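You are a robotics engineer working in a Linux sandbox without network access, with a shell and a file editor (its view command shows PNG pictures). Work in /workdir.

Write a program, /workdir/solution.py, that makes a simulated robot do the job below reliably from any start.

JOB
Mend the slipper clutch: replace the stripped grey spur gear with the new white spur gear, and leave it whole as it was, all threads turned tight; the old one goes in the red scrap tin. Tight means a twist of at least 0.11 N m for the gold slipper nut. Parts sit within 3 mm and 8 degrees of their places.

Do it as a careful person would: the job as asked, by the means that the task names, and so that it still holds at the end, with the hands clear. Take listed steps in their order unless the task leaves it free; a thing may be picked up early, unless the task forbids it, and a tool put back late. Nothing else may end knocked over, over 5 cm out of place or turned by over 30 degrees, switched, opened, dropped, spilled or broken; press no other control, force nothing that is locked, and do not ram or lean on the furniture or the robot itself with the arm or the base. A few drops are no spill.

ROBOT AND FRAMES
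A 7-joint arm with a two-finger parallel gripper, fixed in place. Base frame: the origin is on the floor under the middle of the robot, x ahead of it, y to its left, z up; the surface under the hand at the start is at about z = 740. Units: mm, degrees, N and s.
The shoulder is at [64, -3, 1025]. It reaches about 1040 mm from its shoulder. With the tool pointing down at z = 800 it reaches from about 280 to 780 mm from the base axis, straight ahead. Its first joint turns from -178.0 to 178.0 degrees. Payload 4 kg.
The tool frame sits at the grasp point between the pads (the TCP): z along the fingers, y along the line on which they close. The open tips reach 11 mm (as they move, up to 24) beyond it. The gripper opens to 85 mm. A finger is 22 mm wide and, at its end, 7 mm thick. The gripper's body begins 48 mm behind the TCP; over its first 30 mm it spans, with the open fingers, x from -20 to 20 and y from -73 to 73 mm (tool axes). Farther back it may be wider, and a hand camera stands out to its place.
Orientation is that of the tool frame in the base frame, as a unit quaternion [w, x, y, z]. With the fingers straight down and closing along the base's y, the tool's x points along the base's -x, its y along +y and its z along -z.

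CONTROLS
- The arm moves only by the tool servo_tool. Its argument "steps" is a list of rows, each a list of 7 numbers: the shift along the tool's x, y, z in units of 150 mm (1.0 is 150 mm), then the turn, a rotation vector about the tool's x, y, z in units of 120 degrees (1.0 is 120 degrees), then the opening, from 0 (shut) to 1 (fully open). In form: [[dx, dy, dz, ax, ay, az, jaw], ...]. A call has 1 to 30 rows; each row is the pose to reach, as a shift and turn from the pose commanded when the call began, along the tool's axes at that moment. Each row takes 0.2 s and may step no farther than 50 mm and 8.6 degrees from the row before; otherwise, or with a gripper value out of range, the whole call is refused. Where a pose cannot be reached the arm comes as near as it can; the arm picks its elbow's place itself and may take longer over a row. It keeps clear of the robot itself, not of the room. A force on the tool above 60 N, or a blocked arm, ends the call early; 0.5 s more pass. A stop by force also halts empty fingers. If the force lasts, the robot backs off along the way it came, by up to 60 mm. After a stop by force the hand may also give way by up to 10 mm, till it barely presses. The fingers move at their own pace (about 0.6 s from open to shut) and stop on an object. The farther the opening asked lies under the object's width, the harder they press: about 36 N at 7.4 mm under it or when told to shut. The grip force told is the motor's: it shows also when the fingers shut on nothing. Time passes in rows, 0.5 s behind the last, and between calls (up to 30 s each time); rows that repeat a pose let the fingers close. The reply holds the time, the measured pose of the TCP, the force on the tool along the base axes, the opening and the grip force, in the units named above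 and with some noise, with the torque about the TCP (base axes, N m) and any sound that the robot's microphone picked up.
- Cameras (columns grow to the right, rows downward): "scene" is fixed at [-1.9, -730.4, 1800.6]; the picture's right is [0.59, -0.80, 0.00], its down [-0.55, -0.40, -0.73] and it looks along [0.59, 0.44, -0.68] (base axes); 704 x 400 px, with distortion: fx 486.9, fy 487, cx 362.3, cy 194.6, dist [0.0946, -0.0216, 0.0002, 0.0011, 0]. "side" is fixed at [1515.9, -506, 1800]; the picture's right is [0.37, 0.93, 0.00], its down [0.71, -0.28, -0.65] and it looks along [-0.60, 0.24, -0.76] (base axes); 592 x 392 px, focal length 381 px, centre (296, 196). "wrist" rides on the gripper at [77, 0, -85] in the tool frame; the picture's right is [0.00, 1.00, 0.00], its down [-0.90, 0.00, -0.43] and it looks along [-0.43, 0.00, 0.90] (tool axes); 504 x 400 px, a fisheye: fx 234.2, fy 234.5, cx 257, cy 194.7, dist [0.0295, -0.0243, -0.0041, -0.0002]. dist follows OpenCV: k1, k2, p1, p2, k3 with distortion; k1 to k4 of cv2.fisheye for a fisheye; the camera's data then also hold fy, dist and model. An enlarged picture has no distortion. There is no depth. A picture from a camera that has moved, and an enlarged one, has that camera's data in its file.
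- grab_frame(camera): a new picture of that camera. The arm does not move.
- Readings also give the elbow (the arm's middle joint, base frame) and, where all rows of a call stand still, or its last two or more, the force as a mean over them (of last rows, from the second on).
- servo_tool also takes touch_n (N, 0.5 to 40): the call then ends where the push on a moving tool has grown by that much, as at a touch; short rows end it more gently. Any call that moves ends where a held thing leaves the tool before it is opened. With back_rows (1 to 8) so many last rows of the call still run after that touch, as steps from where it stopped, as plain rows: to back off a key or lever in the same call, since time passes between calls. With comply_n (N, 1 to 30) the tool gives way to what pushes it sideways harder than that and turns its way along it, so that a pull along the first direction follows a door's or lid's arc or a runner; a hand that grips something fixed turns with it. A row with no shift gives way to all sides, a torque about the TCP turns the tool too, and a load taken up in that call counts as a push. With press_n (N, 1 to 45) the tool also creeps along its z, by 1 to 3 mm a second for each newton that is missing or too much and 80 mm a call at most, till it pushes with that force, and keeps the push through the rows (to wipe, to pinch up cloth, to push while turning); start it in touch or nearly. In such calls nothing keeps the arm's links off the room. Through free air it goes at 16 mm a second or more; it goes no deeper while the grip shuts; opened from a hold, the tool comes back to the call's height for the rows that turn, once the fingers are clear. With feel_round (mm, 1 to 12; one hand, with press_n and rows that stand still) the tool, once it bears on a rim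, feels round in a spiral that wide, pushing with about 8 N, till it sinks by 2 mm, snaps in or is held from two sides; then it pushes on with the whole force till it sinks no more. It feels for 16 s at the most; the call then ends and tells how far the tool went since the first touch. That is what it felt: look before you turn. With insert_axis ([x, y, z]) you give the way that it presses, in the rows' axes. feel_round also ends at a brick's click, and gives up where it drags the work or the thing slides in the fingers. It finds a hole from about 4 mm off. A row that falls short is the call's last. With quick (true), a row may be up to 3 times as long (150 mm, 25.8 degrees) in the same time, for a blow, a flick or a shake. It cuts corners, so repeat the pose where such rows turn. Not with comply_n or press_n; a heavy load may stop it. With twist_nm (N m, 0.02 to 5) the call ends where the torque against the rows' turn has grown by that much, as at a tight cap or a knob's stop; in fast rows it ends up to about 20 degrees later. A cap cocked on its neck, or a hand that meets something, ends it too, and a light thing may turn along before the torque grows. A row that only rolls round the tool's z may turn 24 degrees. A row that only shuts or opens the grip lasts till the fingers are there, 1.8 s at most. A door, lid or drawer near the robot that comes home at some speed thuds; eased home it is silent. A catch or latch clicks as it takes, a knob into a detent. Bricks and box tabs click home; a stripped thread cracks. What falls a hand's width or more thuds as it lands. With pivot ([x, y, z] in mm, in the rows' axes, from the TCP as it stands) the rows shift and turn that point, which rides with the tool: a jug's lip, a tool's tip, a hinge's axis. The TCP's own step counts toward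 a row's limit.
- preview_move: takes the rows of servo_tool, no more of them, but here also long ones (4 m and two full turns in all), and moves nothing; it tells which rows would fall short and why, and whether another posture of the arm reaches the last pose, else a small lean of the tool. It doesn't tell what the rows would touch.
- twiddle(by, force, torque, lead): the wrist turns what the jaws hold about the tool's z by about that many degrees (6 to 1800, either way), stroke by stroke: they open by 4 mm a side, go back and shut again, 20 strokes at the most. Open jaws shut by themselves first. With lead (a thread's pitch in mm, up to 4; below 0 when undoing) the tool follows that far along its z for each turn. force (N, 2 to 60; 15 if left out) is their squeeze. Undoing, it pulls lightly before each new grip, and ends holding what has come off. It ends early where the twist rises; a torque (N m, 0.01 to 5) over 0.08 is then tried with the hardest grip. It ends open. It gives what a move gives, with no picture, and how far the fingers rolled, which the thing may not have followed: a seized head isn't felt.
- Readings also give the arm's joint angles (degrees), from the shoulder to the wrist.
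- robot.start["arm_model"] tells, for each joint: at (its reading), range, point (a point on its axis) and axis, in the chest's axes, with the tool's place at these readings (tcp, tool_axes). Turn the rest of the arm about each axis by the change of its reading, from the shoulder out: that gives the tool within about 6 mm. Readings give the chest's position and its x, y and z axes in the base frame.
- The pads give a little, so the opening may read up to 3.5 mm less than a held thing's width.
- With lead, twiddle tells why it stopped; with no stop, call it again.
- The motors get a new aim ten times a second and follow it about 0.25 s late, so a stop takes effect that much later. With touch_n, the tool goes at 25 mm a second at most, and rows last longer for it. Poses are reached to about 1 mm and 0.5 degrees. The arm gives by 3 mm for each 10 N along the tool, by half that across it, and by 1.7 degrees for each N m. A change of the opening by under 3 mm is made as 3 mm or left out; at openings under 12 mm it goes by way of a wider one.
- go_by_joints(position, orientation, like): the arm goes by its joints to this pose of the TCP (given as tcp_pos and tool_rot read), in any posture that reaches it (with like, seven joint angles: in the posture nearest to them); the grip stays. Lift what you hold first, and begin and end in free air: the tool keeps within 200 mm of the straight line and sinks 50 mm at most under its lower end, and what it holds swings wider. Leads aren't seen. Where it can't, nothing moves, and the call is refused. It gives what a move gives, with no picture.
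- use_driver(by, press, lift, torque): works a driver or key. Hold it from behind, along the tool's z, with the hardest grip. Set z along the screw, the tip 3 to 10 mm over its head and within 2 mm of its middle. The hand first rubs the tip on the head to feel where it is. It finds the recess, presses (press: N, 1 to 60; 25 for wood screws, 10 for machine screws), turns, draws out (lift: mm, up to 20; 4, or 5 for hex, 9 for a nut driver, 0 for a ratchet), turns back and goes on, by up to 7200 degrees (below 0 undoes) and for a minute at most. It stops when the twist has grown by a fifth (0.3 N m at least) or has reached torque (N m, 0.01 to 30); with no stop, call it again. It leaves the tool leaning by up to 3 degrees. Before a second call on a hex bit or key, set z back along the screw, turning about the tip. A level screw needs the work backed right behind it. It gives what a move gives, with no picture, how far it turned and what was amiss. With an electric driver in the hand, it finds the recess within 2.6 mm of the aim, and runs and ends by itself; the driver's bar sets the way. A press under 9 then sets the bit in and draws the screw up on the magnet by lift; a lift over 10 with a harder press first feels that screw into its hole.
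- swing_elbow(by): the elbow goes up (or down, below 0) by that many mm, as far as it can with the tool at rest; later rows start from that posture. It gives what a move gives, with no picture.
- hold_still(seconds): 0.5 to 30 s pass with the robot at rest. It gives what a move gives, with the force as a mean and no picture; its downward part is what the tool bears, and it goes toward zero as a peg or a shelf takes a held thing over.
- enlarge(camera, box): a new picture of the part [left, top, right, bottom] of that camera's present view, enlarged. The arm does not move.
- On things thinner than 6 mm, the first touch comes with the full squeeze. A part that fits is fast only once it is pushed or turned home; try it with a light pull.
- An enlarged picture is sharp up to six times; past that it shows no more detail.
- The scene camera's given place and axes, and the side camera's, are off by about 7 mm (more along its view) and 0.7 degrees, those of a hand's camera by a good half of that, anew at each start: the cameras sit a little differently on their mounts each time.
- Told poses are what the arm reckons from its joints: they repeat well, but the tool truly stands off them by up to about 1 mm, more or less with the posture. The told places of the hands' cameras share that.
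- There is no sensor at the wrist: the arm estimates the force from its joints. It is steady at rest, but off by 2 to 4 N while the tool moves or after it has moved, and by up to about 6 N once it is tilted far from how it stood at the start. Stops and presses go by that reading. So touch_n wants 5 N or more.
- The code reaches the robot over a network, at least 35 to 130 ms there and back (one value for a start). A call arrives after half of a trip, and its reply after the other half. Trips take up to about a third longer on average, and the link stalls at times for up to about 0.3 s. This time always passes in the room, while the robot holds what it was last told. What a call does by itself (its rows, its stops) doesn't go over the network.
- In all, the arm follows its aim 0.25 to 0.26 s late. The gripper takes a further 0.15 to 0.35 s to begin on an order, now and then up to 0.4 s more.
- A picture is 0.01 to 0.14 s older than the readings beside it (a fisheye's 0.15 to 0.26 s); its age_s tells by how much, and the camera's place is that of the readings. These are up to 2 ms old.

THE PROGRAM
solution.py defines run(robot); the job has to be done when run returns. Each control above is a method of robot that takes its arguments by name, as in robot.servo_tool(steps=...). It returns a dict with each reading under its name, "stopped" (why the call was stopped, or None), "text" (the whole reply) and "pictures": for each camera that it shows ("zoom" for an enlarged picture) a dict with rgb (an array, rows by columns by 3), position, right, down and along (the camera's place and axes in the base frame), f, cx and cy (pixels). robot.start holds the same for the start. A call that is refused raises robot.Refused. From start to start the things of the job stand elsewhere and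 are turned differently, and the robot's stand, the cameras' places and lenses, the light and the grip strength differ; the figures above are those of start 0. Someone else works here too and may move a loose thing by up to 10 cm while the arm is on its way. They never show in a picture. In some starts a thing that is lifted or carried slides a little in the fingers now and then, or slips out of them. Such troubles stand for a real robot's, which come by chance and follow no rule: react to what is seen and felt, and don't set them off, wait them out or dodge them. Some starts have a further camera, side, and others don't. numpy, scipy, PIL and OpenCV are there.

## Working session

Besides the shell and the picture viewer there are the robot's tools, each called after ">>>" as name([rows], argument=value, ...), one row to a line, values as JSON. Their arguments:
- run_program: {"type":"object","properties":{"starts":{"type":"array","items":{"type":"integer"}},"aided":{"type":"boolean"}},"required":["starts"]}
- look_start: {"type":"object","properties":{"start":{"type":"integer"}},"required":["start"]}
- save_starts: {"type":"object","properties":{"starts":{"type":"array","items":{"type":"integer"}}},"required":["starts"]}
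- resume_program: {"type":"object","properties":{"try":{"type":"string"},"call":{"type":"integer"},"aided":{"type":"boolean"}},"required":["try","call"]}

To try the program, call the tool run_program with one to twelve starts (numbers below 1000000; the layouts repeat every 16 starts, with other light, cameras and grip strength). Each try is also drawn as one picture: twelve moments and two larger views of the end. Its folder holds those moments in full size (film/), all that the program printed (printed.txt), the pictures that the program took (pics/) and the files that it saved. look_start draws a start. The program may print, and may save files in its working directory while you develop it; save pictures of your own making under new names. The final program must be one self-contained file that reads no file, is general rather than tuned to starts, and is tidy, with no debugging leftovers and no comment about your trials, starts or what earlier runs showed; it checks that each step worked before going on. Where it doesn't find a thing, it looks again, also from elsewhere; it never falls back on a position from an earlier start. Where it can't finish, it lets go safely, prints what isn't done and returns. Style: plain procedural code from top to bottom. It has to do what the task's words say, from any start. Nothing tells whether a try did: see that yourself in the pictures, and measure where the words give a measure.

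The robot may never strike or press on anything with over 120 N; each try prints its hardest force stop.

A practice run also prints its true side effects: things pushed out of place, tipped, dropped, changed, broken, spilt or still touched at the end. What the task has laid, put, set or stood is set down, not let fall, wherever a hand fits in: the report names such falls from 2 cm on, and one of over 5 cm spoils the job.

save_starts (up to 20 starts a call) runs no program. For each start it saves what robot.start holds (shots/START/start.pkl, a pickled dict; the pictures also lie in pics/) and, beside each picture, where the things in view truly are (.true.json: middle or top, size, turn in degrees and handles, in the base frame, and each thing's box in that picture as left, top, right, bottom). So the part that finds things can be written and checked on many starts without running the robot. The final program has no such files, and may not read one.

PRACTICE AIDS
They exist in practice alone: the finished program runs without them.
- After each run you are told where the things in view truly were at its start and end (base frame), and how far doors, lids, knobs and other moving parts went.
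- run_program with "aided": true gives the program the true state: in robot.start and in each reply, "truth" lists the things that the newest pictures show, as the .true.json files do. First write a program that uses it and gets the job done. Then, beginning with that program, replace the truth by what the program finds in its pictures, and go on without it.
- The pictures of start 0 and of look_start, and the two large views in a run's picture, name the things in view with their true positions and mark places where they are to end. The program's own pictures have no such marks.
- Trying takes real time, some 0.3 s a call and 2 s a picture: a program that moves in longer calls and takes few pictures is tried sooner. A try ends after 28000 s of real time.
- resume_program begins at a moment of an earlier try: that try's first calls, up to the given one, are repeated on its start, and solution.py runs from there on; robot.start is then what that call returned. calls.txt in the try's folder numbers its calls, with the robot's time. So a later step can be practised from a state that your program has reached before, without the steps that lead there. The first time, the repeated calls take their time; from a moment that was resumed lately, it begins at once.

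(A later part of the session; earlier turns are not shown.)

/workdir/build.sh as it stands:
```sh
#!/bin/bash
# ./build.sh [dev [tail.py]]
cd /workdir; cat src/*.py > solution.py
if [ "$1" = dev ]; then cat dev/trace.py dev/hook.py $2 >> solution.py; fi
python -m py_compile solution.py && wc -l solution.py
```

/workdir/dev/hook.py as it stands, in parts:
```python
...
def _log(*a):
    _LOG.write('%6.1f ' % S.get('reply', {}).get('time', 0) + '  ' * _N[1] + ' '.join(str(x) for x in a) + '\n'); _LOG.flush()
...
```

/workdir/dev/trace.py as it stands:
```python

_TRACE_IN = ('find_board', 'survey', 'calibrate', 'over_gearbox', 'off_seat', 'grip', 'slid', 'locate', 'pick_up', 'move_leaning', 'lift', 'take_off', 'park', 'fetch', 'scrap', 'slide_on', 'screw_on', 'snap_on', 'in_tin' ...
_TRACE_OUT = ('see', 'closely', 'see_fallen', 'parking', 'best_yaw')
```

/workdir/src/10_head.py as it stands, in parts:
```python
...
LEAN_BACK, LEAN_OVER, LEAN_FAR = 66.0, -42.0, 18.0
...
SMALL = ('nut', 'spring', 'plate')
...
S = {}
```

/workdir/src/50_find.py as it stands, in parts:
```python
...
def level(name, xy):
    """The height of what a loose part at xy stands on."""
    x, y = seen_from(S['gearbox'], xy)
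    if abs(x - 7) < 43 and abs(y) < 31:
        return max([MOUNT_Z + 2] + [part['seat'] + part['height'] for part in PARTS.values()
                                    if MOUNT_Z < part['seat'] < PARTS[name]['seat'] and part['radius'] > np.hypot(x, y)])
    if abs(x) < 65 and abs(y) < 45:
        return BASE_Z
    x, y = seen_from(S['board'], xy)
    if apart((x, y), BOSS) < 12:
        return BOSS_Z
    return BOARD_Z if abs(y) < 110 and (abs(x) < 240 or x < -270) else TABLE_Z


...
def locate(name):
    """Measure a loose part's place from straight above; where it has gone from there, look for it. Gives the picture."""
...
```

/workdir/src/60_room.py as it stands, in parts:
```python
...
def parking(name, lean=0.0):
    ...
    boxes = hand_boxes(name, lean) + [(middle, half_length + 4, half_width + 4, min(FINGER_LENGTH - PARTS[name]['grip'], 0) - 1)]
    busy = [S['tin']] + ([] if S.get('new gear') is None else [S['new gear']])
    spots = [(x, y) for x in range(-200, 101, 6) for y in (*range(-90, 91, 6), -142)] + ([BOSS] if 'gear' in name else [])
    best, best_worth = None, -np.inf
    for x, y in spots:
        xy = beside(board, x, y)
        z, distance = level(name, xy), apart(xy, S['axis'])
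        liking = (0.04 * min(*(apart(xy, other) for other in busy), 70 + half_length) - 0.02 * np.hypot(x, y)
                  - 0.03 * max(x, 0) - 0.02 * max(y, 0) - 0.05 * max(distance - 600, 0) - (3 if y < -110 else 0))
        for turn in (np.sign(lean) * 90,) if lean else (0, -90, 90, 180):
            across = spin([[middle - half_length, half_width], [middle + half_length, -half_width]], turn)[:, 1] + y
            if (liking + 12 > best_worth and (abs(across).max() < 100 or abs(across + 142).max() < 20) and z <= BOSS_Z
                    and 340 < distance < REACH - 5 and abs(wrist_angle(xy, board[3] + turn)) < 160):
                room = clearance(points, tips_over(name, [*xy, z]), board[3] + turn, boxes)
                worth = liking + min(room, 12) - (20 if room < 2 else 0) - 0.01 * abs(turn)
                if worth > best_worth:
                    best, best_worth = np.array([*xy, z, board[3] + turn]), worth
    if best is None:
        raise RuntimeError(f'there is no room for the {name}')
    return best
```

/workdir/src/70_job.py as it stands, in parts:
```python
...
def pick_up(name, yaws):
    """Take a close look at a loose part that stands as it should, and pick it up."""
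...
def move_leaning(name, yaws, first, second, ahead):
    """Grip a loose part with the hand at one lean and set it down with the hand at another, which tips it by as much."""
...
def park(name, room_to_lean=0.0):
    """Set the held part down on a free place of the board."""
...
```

View /workdir/m.png

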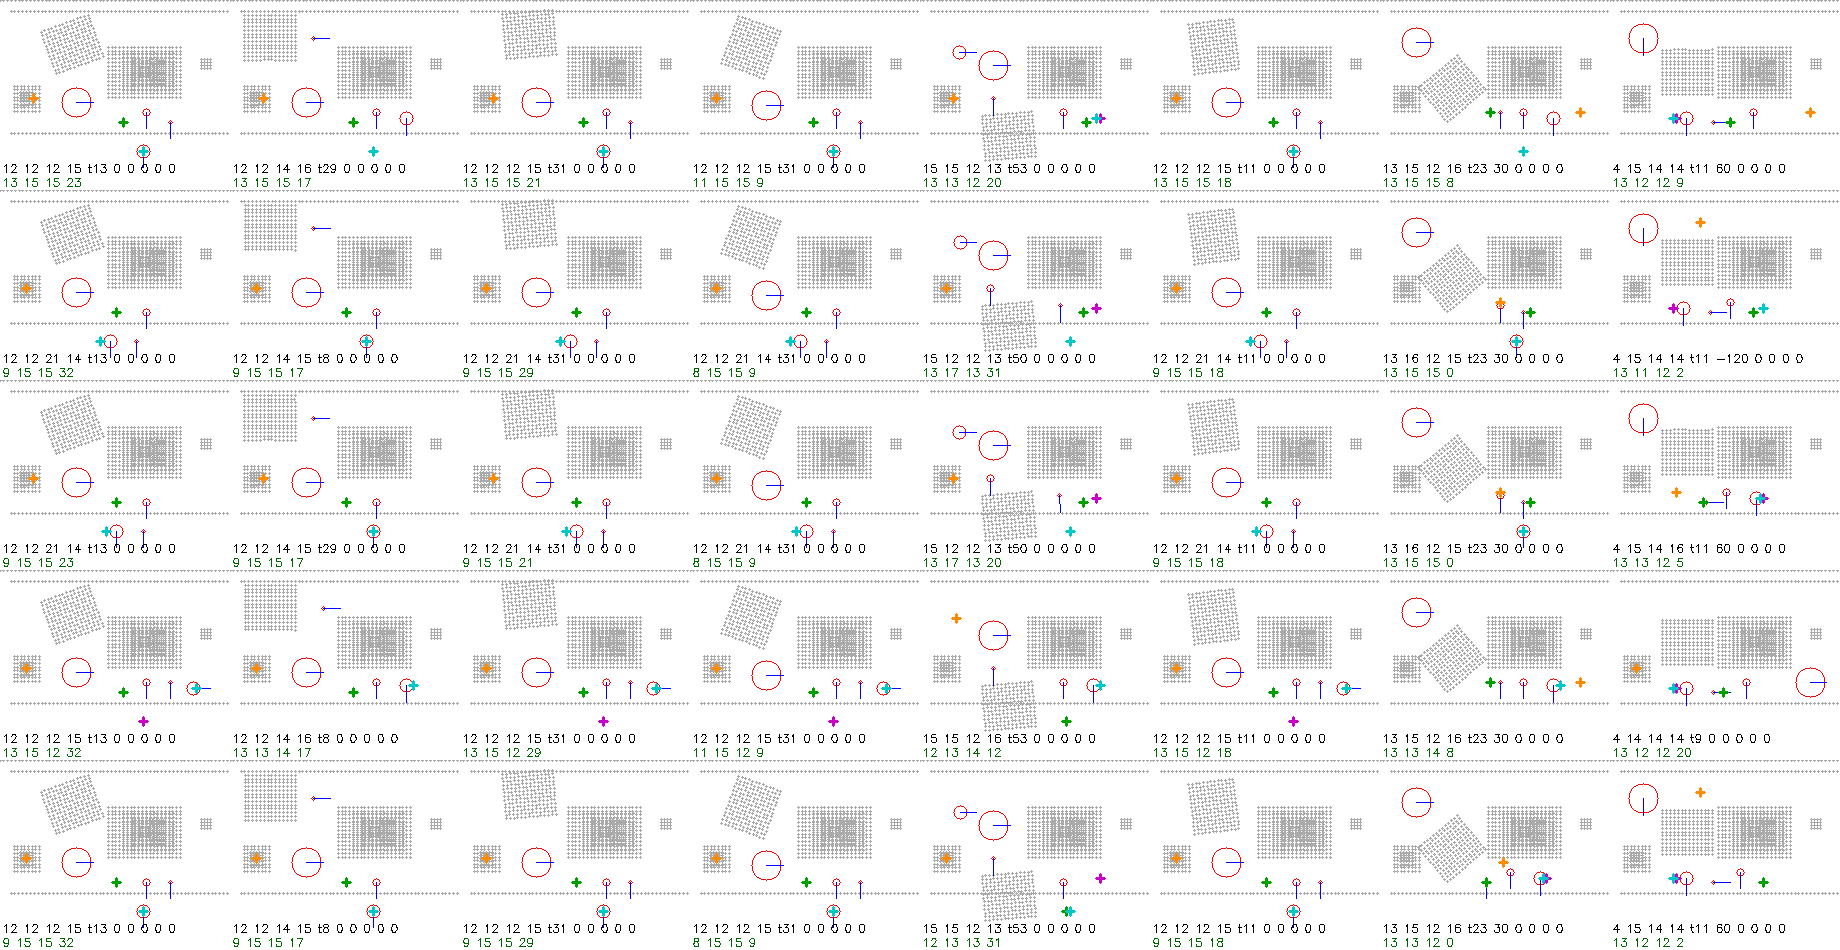

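```bash
cd /workdir; sed -i 's/(3 if y < -110 else 0))/(8 if y < -110 else 0))/; s/liking + 12 > best_worth/liking + 10 > best_worth/; s/min(room, 12)/min(room, 10)/' src/60_room.py; sed -i 's/if apart((x, y), BOSS) < 12:/if apart((x, y), BOSS) < 11:/' src/50_find.py
cat > dev/knock.py <<'E'


_bring = bring
def bring(name, put):
    _bring(name, put)
    if put.__name__ == 'park' and name in SMALL:
        _log('KNOCK', name)
        S['part'] = name
        locate(name)
        if name == 'plate':
            if pick_up(name, S[name][3] + np.array([0, 180, 30, -30, 90, -90])) and park(name, LEAN_OVER):
                move_leaning(name, [S['board'][3] - 90], LEAN_OVER, LEAN_BACK, 8)
        else:
            move_leaning(name, S[name][3] + np.array([0, 180, 30, -30, 90, -90]), 0, 68, -5)
        locate(name)
        _log('KNOCKED', name, S['_truth'].get(name))
E
./build.sh dev dev/knock.py
cat > sm.sh <<'E'
#!/bin/bash
# short log of a run: sm.sh RUN [width] [from] [to]
awk -v a=${3:-0} -v b=${4:-99999} '$1>=a && $1<=b' runs/$1/log.txt | grep -v ' \. \|closely\|<- survey\|over_gearbox\| slid [a-z ]*$\| off_seat [a-z ]*$\|best_yaw\|<- .* None\| feel_down \[\|twiddle by\|see gearbox.*\] $\| grip [a-z ]* \[\| lift \|<- locate\|<- lift True' | sed -E 's/<pic ([0-9]+)> \[[^]]*\]/p\1/; s/ +/ /g; s/\.0([,)])/\1/g' | grep -v 'PIC.*{}' | cut -c1-${2:-170}
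E
cat > lg.sh <<'E'
#!/bin/bash
# full log of a stretch: lg.sh RUN from to [width]
awk -v a=$2 -v b=$3 '$1>=a && $1<=b' runs/$1/log.txt | grep -v closely | sed -E 's/ +/ /g; s/\{.stopped in.*//; s/; the commanded.*//; s/the force on the tool changed by as much as was asked/touch/; s/\.0([,)])/\1/g' | cut -c1-${4:-220}
E
chmod +x lg.sh
```

```text
1188 solution.py
```

>>> run_program(starts=[140,141,142,143,144,145], aided=true)

```text
start 140: the program ran to its end; ended at 340 s after 418 calls; force stops 1, the hardest at 60 N; side effects: none; picture: runs/024_start140/film.png
truly, at the start (base frame, mm): new white spur gear middle [520.0, 166.0, 761.0], turned -45.0 degrees; black gear cover middle [708.0, 45.0, 843.0], turned -45.0 degrees; red scrap tin top [615.0, 227.0, 754.0], turned -45.0 degrees; battery charger middle [520.0, -591.0, 779.0], turned 41.0 degrees; charge current dial middle [526.0, -617.0, 804.0], turned to -45.0 degrees (shut -45.0, open 45.0); charger mode dial middle [501.0, -639.0, 804.0], turned to -35.0 degrees (shut -35.0, open 35.0); fireproof tile middle [596.0, -625.0, 763.0], turned 43.0 degrees
truly, at the end (base frame, mm): new white spur gear middle [520.0, 166.0, 761.0], turned -45.0 degrees; purple pressure plate middle [704.0, 50.0, 837.0], turned -45.0 degrees; slipper spring middle [704.0, 50.0, 846.0], turned -45.0 degrees; gold slipper nut middle [704.0, 50.0, 857.0], turned -45.0 degrees; black gear cover middle [427.0, 99.0, 762.0], turned 144.0 degrees; stripped grey spur gear middle [704.0, 50.0, 831.0], turned -45.0 degrees; red scrap tin top [615.0, 227.0, 754.0], turned -45.0 degrees; test gearbox middle [704.0, 50.0, 804.0], turned -45.0 degrees; blue parts board middle [704.0, 50.0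, 751.0], turned -45.0 degrees; red scrap tin middle [615.0, 227.0, 759.0], turned -45.0 degrees; slipper clutch leaflet middle [902.0, 223.0, 873.0], turned -35.0 degrees; gold spring cup middle [509.0, 280.0, 754.0], turned -45.0 degrees; white spring divider middle [467.0, 237.0, 753.0], turned -45.0 degrees; black rod end middle [531.0, 340.0, 761.0], turned -45.0 degrees; long red spring middle [472.0, 317.0, 765.0], turned -45.0 degrees; short blue spring middle [429.0, 275.0, 758.0], turned -45.0 degrees
truly, parts that move: charge current dial turns from -45 (shut) to 45 (open) degrees: -45 at the start, -45 to -45 on the way, -45 at the end; charger mode dial turns from -35 (shut) to 35 (open) degrees: -35 at the start, -35 to -35 on the way, -35 at the end
Not done: the cover does not get to its place. Left to do: cover (park), nut (park), spring (park), plate (park), old gear (scrap), new gear (slide_on), plate (slide_on), spring (slide_on), nut (screw_on), cover (snap_on)
sim 340.1 real 225 pics 198

start 141: the program ran to its end; ended at 1273 s after 599 calls; force stops 0; side effects: none; picture: runs/024_start141/film.png
truly, at the start (base frame, mm): new white spur gear middle [520.0, 166.0, 761.0], turned -45.0 degrees; black gear cover middle [708.0, 45.0, 843.0], turned -45.0 degrees; red scrap tin top [646.0, 204.0, 754.0], turned -57.0 degrees; long red spring middle [472.0, 317.0, 765.0], turned -45.0 degrees; gold shock body middle [431.0, 353.0, 767.0], turned -45.0 degrees; white spring divider middle [467.0, 237.0, 753.0], turned -45.0 degrees; gold spring cup middle [509.0, 280.0, 754.0], turned -45.0 degrees; shock stand middle [361.0, 428.0, 767.0], turned -45.0 degrees; red scrap tin middle [646.0, 204.0, 759.0], turned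 -57.0 degrees; grey parts board middle [361.0, 428.0, 753.0], turned -45.0 degrees; shock pair leaflet middle [544.0, 611.0, 873.0], turned -45.0 degrees
truly, at the end (base frame, mm): new white spur gear middle [704.0, 50.0, 831.0], turned -45.0 degrees; black gear cover middle [708.0, 45.0, 843.0], turned -45.0 degrees; stripped grey spur gear middle [646.0, 204.0, 757.0], turned -147.0 degrees; red scrap tin top [646.0, 204.0, 754.0], turned -57.0 degrees; red scrap tin middle [646.0, 204.0, 759.0], turned -57.0 degrees; test gearbox middle [703.0, 50.0, 804.0], turned -45.0 degrees; slipper clutch leaflet middle [902.0, 310.0, 873.0], turned -44.0 degrees; gold spring cup middle [509.0, 280.0, 754.0], turned -45.0 degrees; black rod end middle [531.0, 340.0, 761.0], turned -45.0 degrees; blue parts board middle [704.0, 50.0, 751.0], turned -45.0 degrees; white spring divider middle [467.0, 237.0, 753.0], turned -45.0 degrees; long red spring middle [472.0, 317.0, 765.0], turned -45.0 degrees; short blue spring middle [429.0, 275.0, 758.0], turned -45.0 degrees; gold shock body middle [431.0, 353.0, 767.0], turned -45.0 degrees; shock stand middle [361.0, 428.0, 767.0], turned -45.0 degrees; shock pair leaflet middle [544.0, 611.0, 873.0], turned -45.0 degrees
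Done.
sim 1272.7 real 690 pics 94

start 142: the program ran to its end; ended at 1001 s after 456 calls; force stops 0; side effects: none; picture: runs/024_start142/film.png
truly, at the start (base frame, mm): new white spur gear middle [385.0, -200.0, 761.0], turned -90.0 degrees; black gear cover middle [433.0, -419.0, 843.0], turned -90.0 degrees; red scrap tin top [480.0, -271.0, 754.0], turned 135.0 degrees; test gearbox middle [433.0, -412.0, 804.0], turned -90.0 degrees; blue parts board middle [433.0, -412.0, 751.0], turned -90.0 degrees; red scrap tin middle [480.0, -271.0, 759.0], turned 135.0 degrees
truly, at the end (base frame, mm): new white spur gear middle [434.0, -412.0, 831.0], turned -89.0 degrees; purple pressure plate middle [434.0, -412.0, 837.0], turned 75.0 degrees; gold slipper nut middle [433.0, -412.0, 857.0], turned 47.0 degrees; black gear cover middle [374.0, -298.0, 775.0], turned -90.0 degrees; stripped grey spur gear middle [480.0, -272.0, 757.0], turned -136.0 degrees; red scrap tin top [480.0, -271.0, 754.0], turned 135.0 degrees; test gearbox middle [433.0, -412.0, 804.0], turned -90.0 degrees; red scrap tin middle [480.0, -271.0, 759.0], turned 135.0 degrees; blue parts board middle [433.0, -412.0, 751.0], turned -90.0 degrees; white spring divider middle [398.0, -112.0, 753.0], turned -90.0 degrees; short blue spring middle [398.0, -59.0, 758.0], turned -90.0 degrees; gold shock body middle [455.0, -5.0, 767.0], turned -90.0 degrees; slipper clutch leaflet middle [744.0, -382.0, 873.0], turned -82.0 degrees
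Not done: the cover is not seen clearly. Left to do: cover (snap_on)
sim 1000.6 real 543 pics 83

start 143: the program ran to its end; ended at 1122 s after 515 calls; force stops 0; side effects: none; picture: runs/024_start143/film.png
truly, at the start (base frame, mm): new white spur gear middle [335.0, -250.0, 761.0], turned -90.0 degrees; black gear cover middle [383.0, -469.0, 843.0], turned -90.0 degrees; red scrap tin top [445.0, -274.0, 754.0], turned -90.0 degrees; test gearbox middle [383.0, -462.0, 804.0], turned -90.0 degrees; red scrap tin middle [445.0, -274.0, 759.0], turned -90.0 degrees; blue parts board middle [383.0, -462.0, 751.0], turned -90.0 degrees; white spring divider middle [348.0, -162.0, 753.0], turned -90.0 degrees; gold spring cup middle [408.0, -162.0, 754.0], turned -90.0 degrees; short blue spring middle [348.0, -109.0, 758.0], turned -90.0 degrees; long red spring middle [408.0, -109.0, 765.0], turned -90.0 degrees; black rod end middle [466.0, -135.0, 761.0], turned -90.0 degrees; gold shock body middle [405.0, -55.0, 767.0], turned -90.0 degrees; slipper clutch leaflet middle [661.0, -519.0, 873.0], turned -93.0 degrees
truly, at the end (base frame, mm): new white spur gear middle [383.0, -462.0, 831.0], turned -89.0 degrees; black gear cover middle [383.0, -469.0, 843.0], turned -90.0 degrees; stripped grey spur gear middle [446.0, -274.0, 757.0], turned 180.0 degrees; red scrap tin top [445.0, -274.0, 754.0], turned -90.0 degrees; red scrap tin middle [445.0, -274.0, 759.0], turned -90.0 degrees; black rod end middle [466.0, -135.0, 761.0], turned -90.0 degrees; gold spring cup middle [408.0, -162.0, 754.0], turned -90.0 degrees; long red spring middle [408.0, -109.0, 765.0], turned -90.0 degrees; white spring divider middle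 [348.0, -162.0, 753.0], turned -90.0 degrees; test gearbox middle [383.0, -462.0, 804.0], turned -90.0 degrees; short blue spring middle [348.0, -109.0, 758.0], turned -90.0 degrees; blue parts board middle [383.0, -462.0, 751.0], turned -90.0 degrees; gold shock body middle [405.0, -55.0, 767.0], turned -90.0 degrees; slipper clutch leaflet middle [661.0, -519.0, 873.0], turned -93.0 degrees; shock stand middle [408.0, 48.0, 767.0], turned -90.0 degrees; shock pair leaflet middle [667.0, 48.0, 873.0], turned -90.0 degrees
Done.
sim 1121.9 real 601 pics 82

start 144: the program ran to its end; ended at 661 s after 355 calls; force stops 0; side effects: none; picture: runs/024_start144/film.png
truly, at the start (base frame, mm): new white spur gear middle [350.0, 385.0, 761.0], turned 0.0 degrees; black gear cover middle [568.0, 433.0, 843.0], turned 0.0 degrees; red scrap tin top [374.0, 495.0, 754.0], turned 0.0 degrees; test gearbox middle [562.0, 433.0, 804.0], turned 0.0 degrees
truly, at the end (base frame, mm): new white spur gear middle [350.0, 385.0, 761.0], turned 0.0 degrees; purple pressure plate middle [560.0, 294.0, 754.0], turned 0.0 degrees; slipper spring middle [589.0, 338.0, 756.0], turned 180.0 degrees; gold slipper nut middle [536.0, 354.0, 759.0], turned -179.0 degrees; black gear cover middle [447.0, 380.0, 775.0], turned 1.0 degrees; stripped grey spur gear middle [562.0, 433.0, 831.0], turned 0.0 degrees; red scrap tin top [374.0, 495.0, 754.0], turned 0.0 degrees; red scrap tin middle [374.0, 495.0, 759.0], turned 0.0 degrees; test gearbox middle [562.0, 433.0, 804.0], turned 0.0 degrees; blue parts board middle [562.0, 433.0, 751.0], turned 0.0 degrees; gold spring cup middle [262.0, 458.0, 754.0], turned 0.0 degrees; slipper clutch leaflet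 middle [533.0, 715.0, 873.0], turned -3.0 degrees; black rod end middle [235.0, 516.0, 761.0], turned 0.0 degrees; white spring divider middle [262.0, 398.0, 753.0], turned 0.0 degrees; long red spring middle [209.0, 458.0, 765.0], turned 0.0 degrees; short blue spring middle [209.0, 398.0, 758.0], turned 0.0 degrees
Not done: the plate is not seen clearly. Left to do: plate (park), old gear (scrap), new gear (slide_on), plate (slide_on), spring (slide_on), nut (screw_on), cover (snap_on)
sim 660.6 real 350 pics 89

start 145: the program ran to its end; ended at 1035 s after 560 calls; force stops 0; side effects: none; picture: runs/024_start145/film.png
truly, at the start (base frame, mm): new white spur gear middle [555.0, 60.0, 761.0], turned -45.0 degrees; black gear cover middle [744.0, -61.0, 843.0], turned -45.0 degrees; red scrap tin top [589.0, -66.0, 753.0], turned 49.0 degrees; white spring divider middle [502.0, 131.0, 753.0], turned -45.0 degrees; short blue spring middle [465.0, 169.0, 758.0], turned -45.0 degrees; red scrap tin middle [588.0, -66.0, 758.0], turned 49.0 degrees; gold spring cup middle [545.0, 174.0, 754.0], turned -45.0 degrees; long red spring middle [507.0, 211.0, 765.0], turned -45.0 degrees; gold shock body middle [467.0, 247.0, 767.0], turned -45.0 degrees; black rod end middle [566.0, 234.0, 761.0], turned -45.0 degrees; test gearbox middle [739.0, -56.0, 804.0], turned -45.0 degrees; blue parts board middle [739.0, -56.0, 751.0], turned -45.0 degrees; shock stand middle [396.0, 322.0, 767.0], turned -45.0 degrees; grey parts board middle [396.0, 322.0, 753.0], turned -45.0 degrees
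truly, at the end (base frame, mm): new white spur gear middle [739.0, -56.0, 831.0], turned -33.0 degrees; purple pressure plate middle [739.0, -56.0, 837.0], turned -169.0 degrees; gold slipper nut middle [779.0, -12.0, 755.0], turned -32.0 degrees; black gear cover middle [659.0, 34.0, 775.0], turned -45.0 degrees; stripped grey spur gear middle [586.0, -69.0, 756.0], turned -40.0 degrees; red scrap tin top [588.0, -68.0, 753.0], turned 48.0 degrees; test gearbox middle [739.0, -56.0, 804.0], turned -45.0 degrees; blue parts board middle [739.0, -56.0, 751.0], turned -45.0 degrees; red scrap tin middle [587.0, -68.0, 758.0], turned 48.0 degrees; slipper clutch leaflet middle [933.0, 183.0, 873.0], turned -40.0 degrees; gold shock body middle [467.0, 247.0, 767.0], turned -45.0 degrees
Not done: the nut cannot be picked up. Left to do: nut (screw_on), cover (snap_on)
sim 1034.8 real 538 pics 85
```

```bash
cd /workdir && ls && cat build.sh && cat src/10_head* src/20_geom* src/30_vision* src/35_detect*
```

```text
__pycache__
a0.png
a1.png
a2.png
a3.png
a4.png
build.sh
dev
last.sh
lg.sh
ls_starts.py
m.png
m2.png
m_scene.png
m_wrist.png
mont.py
pics
runs
shots
sm.sh
solution.py
src
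src_v1
src_v2
start0
#!/bin/bash
# ./build.sh [dev [tail.py]]
cd /workdir; cat src/*.py > solution.py
if [ "$1" = dev ]; then cat dev/trace.py dev/hook.py $2 >> solution.py; fi
python -m py_compile solution.py && wc -l solution.py
"""Mend the slipper clutch: the stripped spur gear goes in the scrap tin, the new one on the shaft.

Lengths are in mm and angles in degrees, in the robot's base frame. A place is [x, y, z, yaw]: the middle of a
thing's foot and its turn about the vertical. The hand's yaw is the direction in which its camera stands out, and
its lean is how far it tilts back from that side.
"""
import cv2
import numpy as np
from scipy.optimize import least_squares
from scipy.spatial.transform import Rotation

TABLE_Z, BOARD_Z, BASE_Z, BOSS_Z, MOUNT_Z, SHAFT_TOP = 740.0, 750.0, 756.0, 758.0, 818.0, 859.0
SURVEY_Z, TRAVEL_Z, REACH = 1000.0, 905.0, 690.0
FINGER_LENGTH, CAMERA_OFFSET, PAD_CIRCLE = 24.5, 77.0, 10.0
LEAN_BACK, LEAN_OVER, LEAN_FAR = 66.0, -42.0, 18.0
PITCH, TWIST = 0.8, 0.16

# seat: height of the foot on the gearbox; grip: height of the TCP over the foot; width: as the fingers read it.
PARTS = {
    'cover': dict(seat=818.0, height=50.0, radius=41.0, grip=50.0, width=34.5, colour='black'),
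    'nut': dict(seat=852.0, height=10.0, radius=8.2, grip=25.5, width=16.5, colour='gold'),
    'spring': dict(seat=840.0, height=10.5, radius=5.0, grip=27.0, width=10.9, colour='steel'),
    'plate': dict(seat=834.0, height=5.6, radius=13.4, grip=25.0, width=26.9, colour='purple'),
    'old gear': dict(seat=828.0, height=6.0, radius=22.5, grip=21.0, width=44.6, colour='grey'),
    'new gear': dict(seat=828.0, height=6.0, radius=22.5, grip=21.0, width=44.6, colour='grey'),
}
SMALL = ('nut', 'spring', 'plate')

# Boxes as (x, y, half length, half width, top). In the blue board's axes: its long edges, its two bosses and its pin,
# the grey board beside it and the leaflet that leans away behind it. In the gearbox's axes: base, mount, gears and shaft.
BOSS = (-212, -48)
FIXTURES = ((0, -110, 240, 0, 747), (0, 110, 240, 0, 747), (*BOSS, 11, 11, 752), (212, -48, 14, 14, 760), (111, 15, 8, 8, 785),
            (-320, 0, 50, 110, 770), (0, 130, 330, 0, 775), (0, 150, 330, 0, 830), (0, 175, 330, 0, 900))
GEARBOX = ((0, 0, 65, 45, 762), (7, 0, 45, 33, 822), (6, 0, 28, 22, 836), (0, 0, 8, 8, 862))

S = {}


# ---------------------------------------------------------------- shapes

def spin(points, yaw):
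    c, s = np.cos(np.radians(yaw)), np.sin(np.radians(yaw))
    return np.asarray(points, float) @ np.array([[c, s], [-s, c]])


def wrap(angle, period=360.0):
    return (angle + period / 2) % period - period / 2


def apart(a, b):
    return float(np.hypot(a[0] - b[0], a[1] - b[1]))


def beside(place, x, y):
    """The point at x, y in a place's own axes."""
    return np.asarray(place[:2]) + spin([x, y], place[3])


def seen_from(place, xy):
    """A point in a place's own axes."""
    return spin(np.asarray(xy[:2]) - place[:2], -place[3])


def grid(place, x, y, half_length, half_width, z):
    """Points about 7 mm apart on a level oblong that is given in a place's own axes."""
    xs, ys = np.meshgrid(*(middle + np.linspace(-half, half, int(half / 3.5) + 2) for middle, half in ((x, half_length), (y, half_width))))
    return np.c_[spin(np.c_[xs.ravel(), ys.ravel()], place[3]) + place[:2], np.full(xs.size, z)]


def circle(radius, x=0.0, y=0.0, corners=48):
    a = np.arange(corners) * 2 * np.pi / corners
    return np.c_[x + radius * np.cos(a), y + radius * np.sin(a)]


def oblong(x0, x1, half_width, rounding=0.0):
    return np.vstack([circle(rounding, x, y * (half_width - rounding))
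                      for x in (x0 + rounding, x1 - rounding) for y in (-1, 1)])


def body(name):
    """A thing's shape as convex prisms: (outline, bottom, top) over its foot."""
    if name == 'board':
        return [(oblong(-235, 235, 105), 0, 0)]
    if name == 'mount':
        return [(oblong(-35.2, 50.0, 30.5, 15), 0, 0)]
    if name == 'tin':
        return [(oblong(-45, 45, 40, 8), 14, 18)]
    if name == 'lettering':
        return [(oblong(-9.6, 9.6, 1.7), 0, 0)]
    if name == 'pads':
        return [(circle(2.6, x, y), 0, 0) for x, y in circle(PAD_CIRCLE, corners=6)]
    if name == 'cover':
        return [(np.vstack([circle(26.5), circle(11, 30)]), 0, 23), (circle(17), 23, 50)]
    return [(circle(PARTS[name]['radius']), 0, PARTS[name]['height'])]


# ---------------------------------------------------------------- pictures

def camera_axes(pic):
    return np.array([pic['right'], pic['down'], pic['along']], float).T


def project(pic, points):
    c = (np.asarray(points, float) - pic['position']) @ camera_axes(pic)
    flat = c[..., :2] / np.maximum(c[..., 2:], 1e-3)
    r = np.linalg.norm(flat, axis=-1, keepdims=True) + 1e-9
    k = pic.get('dist')
    if pic.get('model') == 'fisheye':
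        t = np.arctan(r)
        flat = flat * t * np.polyval([*k[::-1], 1], t * t) / r
    elif k is not None:
        flat = flat * np.polyval([k[4], k[1], k[0], 1], np.minimum(r, 1.2) ** 2)
    return flat * [pic['f'], pic.get('fy') or pic['f']] + [pic['cx'], pic['cy']]


def corrected(pic, mount):
    """The hand camera's picture with the measured shift and turn of its mount."""
    turn = Rotation.from_rotvec(pic['tool'] @ mount[3:], degrees=True).as_matrix()
    right, down, along = (turn @ camera_axes(pic)).T
    return dict(pic, position=pic['position'] + pic['tool'] @ mount[:3], right=right, down=down, along=along)


def ramp(value, low, high):
    return np.clip((value - low) / (high - low), 0, 1)


def disc(pic, width, distance):
    """A round kernel as wide as a thing of that width looks from that distance."""
    size = max(5, int(width * pic['f'] / distance) | 1)
    return cv2.getStructuringElement(cv2.MORPH_ELLIPSE, (size, size))


def tone(pic, colour):
    """How much each pixel is of a colour, from 0 to 1."""
    rgb = cv2.GaussianBlur(np.asarray(pic['rgb'], np.float32), (0, 0), 0.8)
    light = rgb.sum(2)
    r, g, b = np.moveaxis(rgb / (light[..., None] + 15), 2, 0)
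    blue = ramp(b - r, 0.04, 0.14) * ramp(g - r, -0.02, 0.03)
    if colour == 'board':
        pale = ramp(abs(b - r), 0.1, 0.06) * ramp(light, 200, 350)
        return 0.5 + 0.5 * blue * ramp(light, 80, 150) * ramp(b - g, 0.27, 0.21) - 0.5 * pale
    if colour == 'steel':
        kernel, shade = disc(pic, 4.0, pic['position'][2] - BOARD_Z), np.log1p(light / 30)
        coils = cv2.morphologyEx(shade, cv2.MORPH_CLOSE, kernel) - cv2.morphologyEx(shade, cv2.MORPH_OPEN, kernel)
        coils = cv2.morphologyEx(coils, cv2.MORPH_CLOSE, kernel)
        return ramp(b - r, 0.17, 0.07) * ramp(coils, 0.07, 0.2) * ramp(np.maximum(r - b, np.minimum(r, b) - g), 0.1, 0.05)
    if colour == 'grey':
        return ramp(np.maximum(abs(b - r), abs(g - r)), 0.14, 0.07) * ramp(light, 100, 200)
    if colour == 'black':
        return (1 - blue) * ramp(light, 260, 150)
    if colour == 'red':
        return ramp(r - np.maximum(g, b), 0.05, 0.3)
    if colour == 'gold':
        return ramp(np.minimum(r, g) - b, 0.05, 0.22)
    if colour == 'purple':
        return ramp(np.minimum(r, b) - g, 0.0, 0.1)
    if colour == 'cork':
        return ramp(r - b, -0.05, 0.3)
    return np.log1p(light / 30) / 2


def top_view(pic, image, middle, z, half, res, unseen=0.5):
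    """An image of that picture's pixels laid out on the level z: 2 half + 1 cells each way, res mm apart."""
    steps = np.arange(-half, half + 1) * res
    x, y = np.meshgrid(middle[0] + steps, middle[1] + steps)
    uv = np.clip(project(pic, np.dstack([x, y, np.full_like(x, z)])), -9, 9999).astype(np.float32)
    return cv2.remap(image.astype(np.float32), uv[..., 0], uv[..., 1], cv2.INTER_LINEAR, borderValue=unseen)


def shadows(pic, name, place, z):
    """The outlines that a thing at a place shows to the camera, on the level z and from the place's middle."""
    eye = np.asarray(pic['position'])
    return [np.vstack([eye[:2] + (spin(outline, place[3]) + place[:2] - eye[:2]) * (eye[2] - z) / (eye[2] - place[2] - h)
                       for h in (bottom, top)]) - place[:2] for outline, bottom, top in body(name)]


def paint(outlines, half, res):
    mask = np.zeros((2 * half + 1, 2 * half + 1), np.uint8)
    for outline in outlines:
        cv2.fillConvexPoly(mask, cv2.convexHull(np.round((outline / res + half) * 16).astype(np.int32)), 1, shift=4)
    return mask


def summit(values, i):
    """The offset of the true peak from the highest sample."""
    if not 0 < i < len(values) - 1:
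        return 0.0
    a, b, c = values[i - 1:i + 2]
    return float((c - a) / (2 * (2 * b - a - c) + 1e-12))


def match(pic, image, name, guess, reach, res, inner, outer, turns=(0,)):
    """The place near a guess where a band inside the thing's outline stands out most from a band around it.

    Gives the place and that contrast.
    """
    guess = np.asarray(guess, float)
    z = guess[2] + max(top for _, _, top in body(name)) / 2
    outlines = [shadows(pic, name, guess + [0, 0, 0, turn], z) for turn in turns]
    half = int((max(abs(o).max() for each in outlines for o in each) + outer) / res) + 2
    span = int(reach / res) + 1
    view = top_view(pic, image, guess, z, half + span, res)
    found = []
    for each in outlines:
        mask = paint(each, half, res)
        inside = mask * (cv2.distanceTransform(mask, cv2.DIST_L2, 5) <= inner / res)
        around = (1 - mask) * (cv2.distanceTransform(1 - mask, cv2.DIST_L2, 5) <= outer / res)
        score = cv2.matchTemplate(view, (inside / inside.sum() - around / around.sum()).astype(np.float32), cv2.TM_CCORR)
        row, col = np.unravel_index(score.argmax(), score.shape)
        found.append((score[row, col], col + summit(score[row], col), row + summit(score[:, col], row)))
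    scores = [f[0] for f in found]
    best = int(np.argmax(scores))
    turn = turns[best] + (summit(scores, best) * (turns[1] - turns[0]) if len(turns) > 1 else 0)
    return guess + [(found[best][1] - span) * res, (found[best][2] - span) * res, 0, turn], float(scores[best])


def closely(pic, colour, name, guess, reach, inner, outer, turns=(0,), res=0.2):
    """A rough match within reach of the guess, then a fine one on the edge. Gives the place and the rough contrast."""
    image = tone(pic, colour)
    place, contrast = match(pic, image, name, guess, reach, max(0.4, reach / 100), inner, outer, turns)
    fine_turns = (0,) if len(turns) == 1 else np.arange(-3, 3.1) * (turns[1] - turns[0]) / 4
    return match(pic, image, name, place, 2 + reach / 50, res, min(inner, 7 * res), min(outer, 7 * res), fine_turns)[0], contrast


def patch_moments(pic, image, middle, z, radius):
    """The middle and the long axis of what stands out on a small round patch."""
    res = 0.1
    half = int(radius / res)
    view = top_view(pic, image, middle, z, half, res)
    inside = paint([circle(radius)], half, res) > 0
    low, high = np.percentile(view[inside], [8, 95])
    m = cv2.moments((ramp(view, 0.7 * low + 0.3 * high, 0.3 * low + 0.7 * high + 1e-6) * inside).astype(np.float32))
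    weight = m['m00'] + 1e-9
    return (np.asarray(middle[:2]) + (np.array([m['m10'], m['m01']]) / weight - half) * res,
            np.degrees(np.arctan2(2 * m['mu11'], m['mu20'] - m['mu02'])) / 2)


def sample(pic, image, points):
    uv = project(pic, points).astype(np.float32)[None]
    return cv2.remap(cv2.blur(image.astype(np.float32), (5, 5)), uv[..., 0], uv[..., 1], cv2.INTER_LINEAR)[0]


def see_pads(name, pic, guess, reach):
    """A gear's place and the middles of its six cork pads, or None. Only the new gear is lighter than its pads."""
    image = tone(pic, 'cork')
    top = np.asarray(guess, float) + [0, 0, PARTS[name]['height'], 0]
    place, _ = match(pic, image, 'pads', top, reach, 0.3, 3, 1.6, np.arange(-30, 30, 5))
    ring = np.array([[*beside(place, x, y), top[2]] for x, y in circle(PAD_CIRCLE, corners=12)])
    cork, green = sample(pic, image, ring), sample(pic, pic['rgb'][..., 1], ring)
    white = np.median(green[::2]) < 0.92 * np.median(green[1::2])
    if np.sort(cork[::2] - np.maximum(cork[1::2], np.roll(cork[1::2], 1)))[2] < 0.1 or white != (name == 'new gear'):
        return None
    pads = np.array([[*patch_moments(pic, image, pad, top[2], 4.2)[0], top[2]] for pad in ring[::2]])
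    return np.array([place[0], place[1], guess[2], place[3]]), pads


def see_lettering(pic, guess, reach):
    """The cover's place from the white word on its top, or None."""
    top = np.asarray(guess, float) + [0, 0, PARTS['cover']['height'], 0]
    strokes = cv2.morphologyEx(tone(pic, 'light'), cv2.MORPH_TOPHAT, disc(pic, 1.8, np.linalg.norm(top[:3] - pic['position'])))
    place, contrast = match(pic, ramp(strokes, 0.1, 0.3), 'lettering', top, reach, 0.3, 2, 3, np.arange(-24, 25, 4))
    if contrast < 0.15:
        return None
    half, res = 260, 0.05
    view = top_view(pic, strokes, place, top[2], half, res) * paint([spin(oblong(-11.5, 11.5, 3), place[3])], half, res)
    rows, columns = np.nonzero(view > view.max() / 2)
    middle, sides, turn = cv2.minAreaRect(((np.c_[columns, rows] - half) * res).astype(np.float32))
    if abs(max(sides) - 19.5) > 2 or min(sides) > 4.8:
        return None
    return np.array([*(place[:2] + middle), guess[2], place[3] + wrap(turn - place[3], 90)])


def see_board(pic, guess):
    """The board's place from the two long edges of its blue top and the end that has the new gear, or None."""
    half = 380
    blue = (top_view(pic, tone(pic, 'board'), guess, BOARD_Z, half, 1.0) > 0.75).astype(np.uint8)
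    _, patches = cv2.connectedComponents(cv2.morphologyEx(blue, cv2.MORPH_OPEN, np.ones((7, 7))))
    shares = np.bincount(patches[paint([spin(body('board')[0][0], guess[3])], half, 1.0) > 0], minlength=2)[1:]
    if shares.max() < 10000:
        return None
    points = np.argwhere(patches == 1 + shares.argmax())[:, ::-1] - half + guess[:2]
    yaw = guess[3] + wrap(cv2.minAreaRect(points.astype(np.float32))[2] - guess[3], 90)
    x, y = spin(points, -yaw).T
    if abs(np.ptp(y) - 210) > 16:
        return None
    return np.r_[spin([x.min() + 235, (y.min() + y.max()) / 2], yaw), BOARD_Z, yaw]


def see_fallen(name, pic, place):
    """From straight above: None if a small part stands as it should, or else the direction of its axis.

    A nut on its side shows stripes along its axis, a spring across it. The plate has twelve ribs on its top only.
    """
    half, res = 120, 0.1
    view = top_view(pic, tone(pic, 'light'), place, place[2] + PARTS[name]['height'], half, res)
    dy, dx = np.gradient(cv2.GaussianBlur(view, (0, 0), 1.5))
    steps = np.arange(-half, half + 1) * res
    slope, at = dx + 1j * dy, steps + 1j * steps[:, None]
    if name == 'plate':
        ring = (abs(at) > 7.5) & (abs(at) < 11.5)
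        way = at[ring] / abs(at[ring])
        edges = abs((slope[ring] / way).imag)
        return None if abs(np.sum(edges * way ** 12)) > 0.12 * edges.sum() else place[3]
    grain = slope[abs(at) < 4.3] ** 2
    if abs(grain.sum()) < 0.3 * abs(grain).sum():
        return None
    return np.degrees(np.angle(grain.sum())) / 2 + (90 if name == 'nut' else 0)
```

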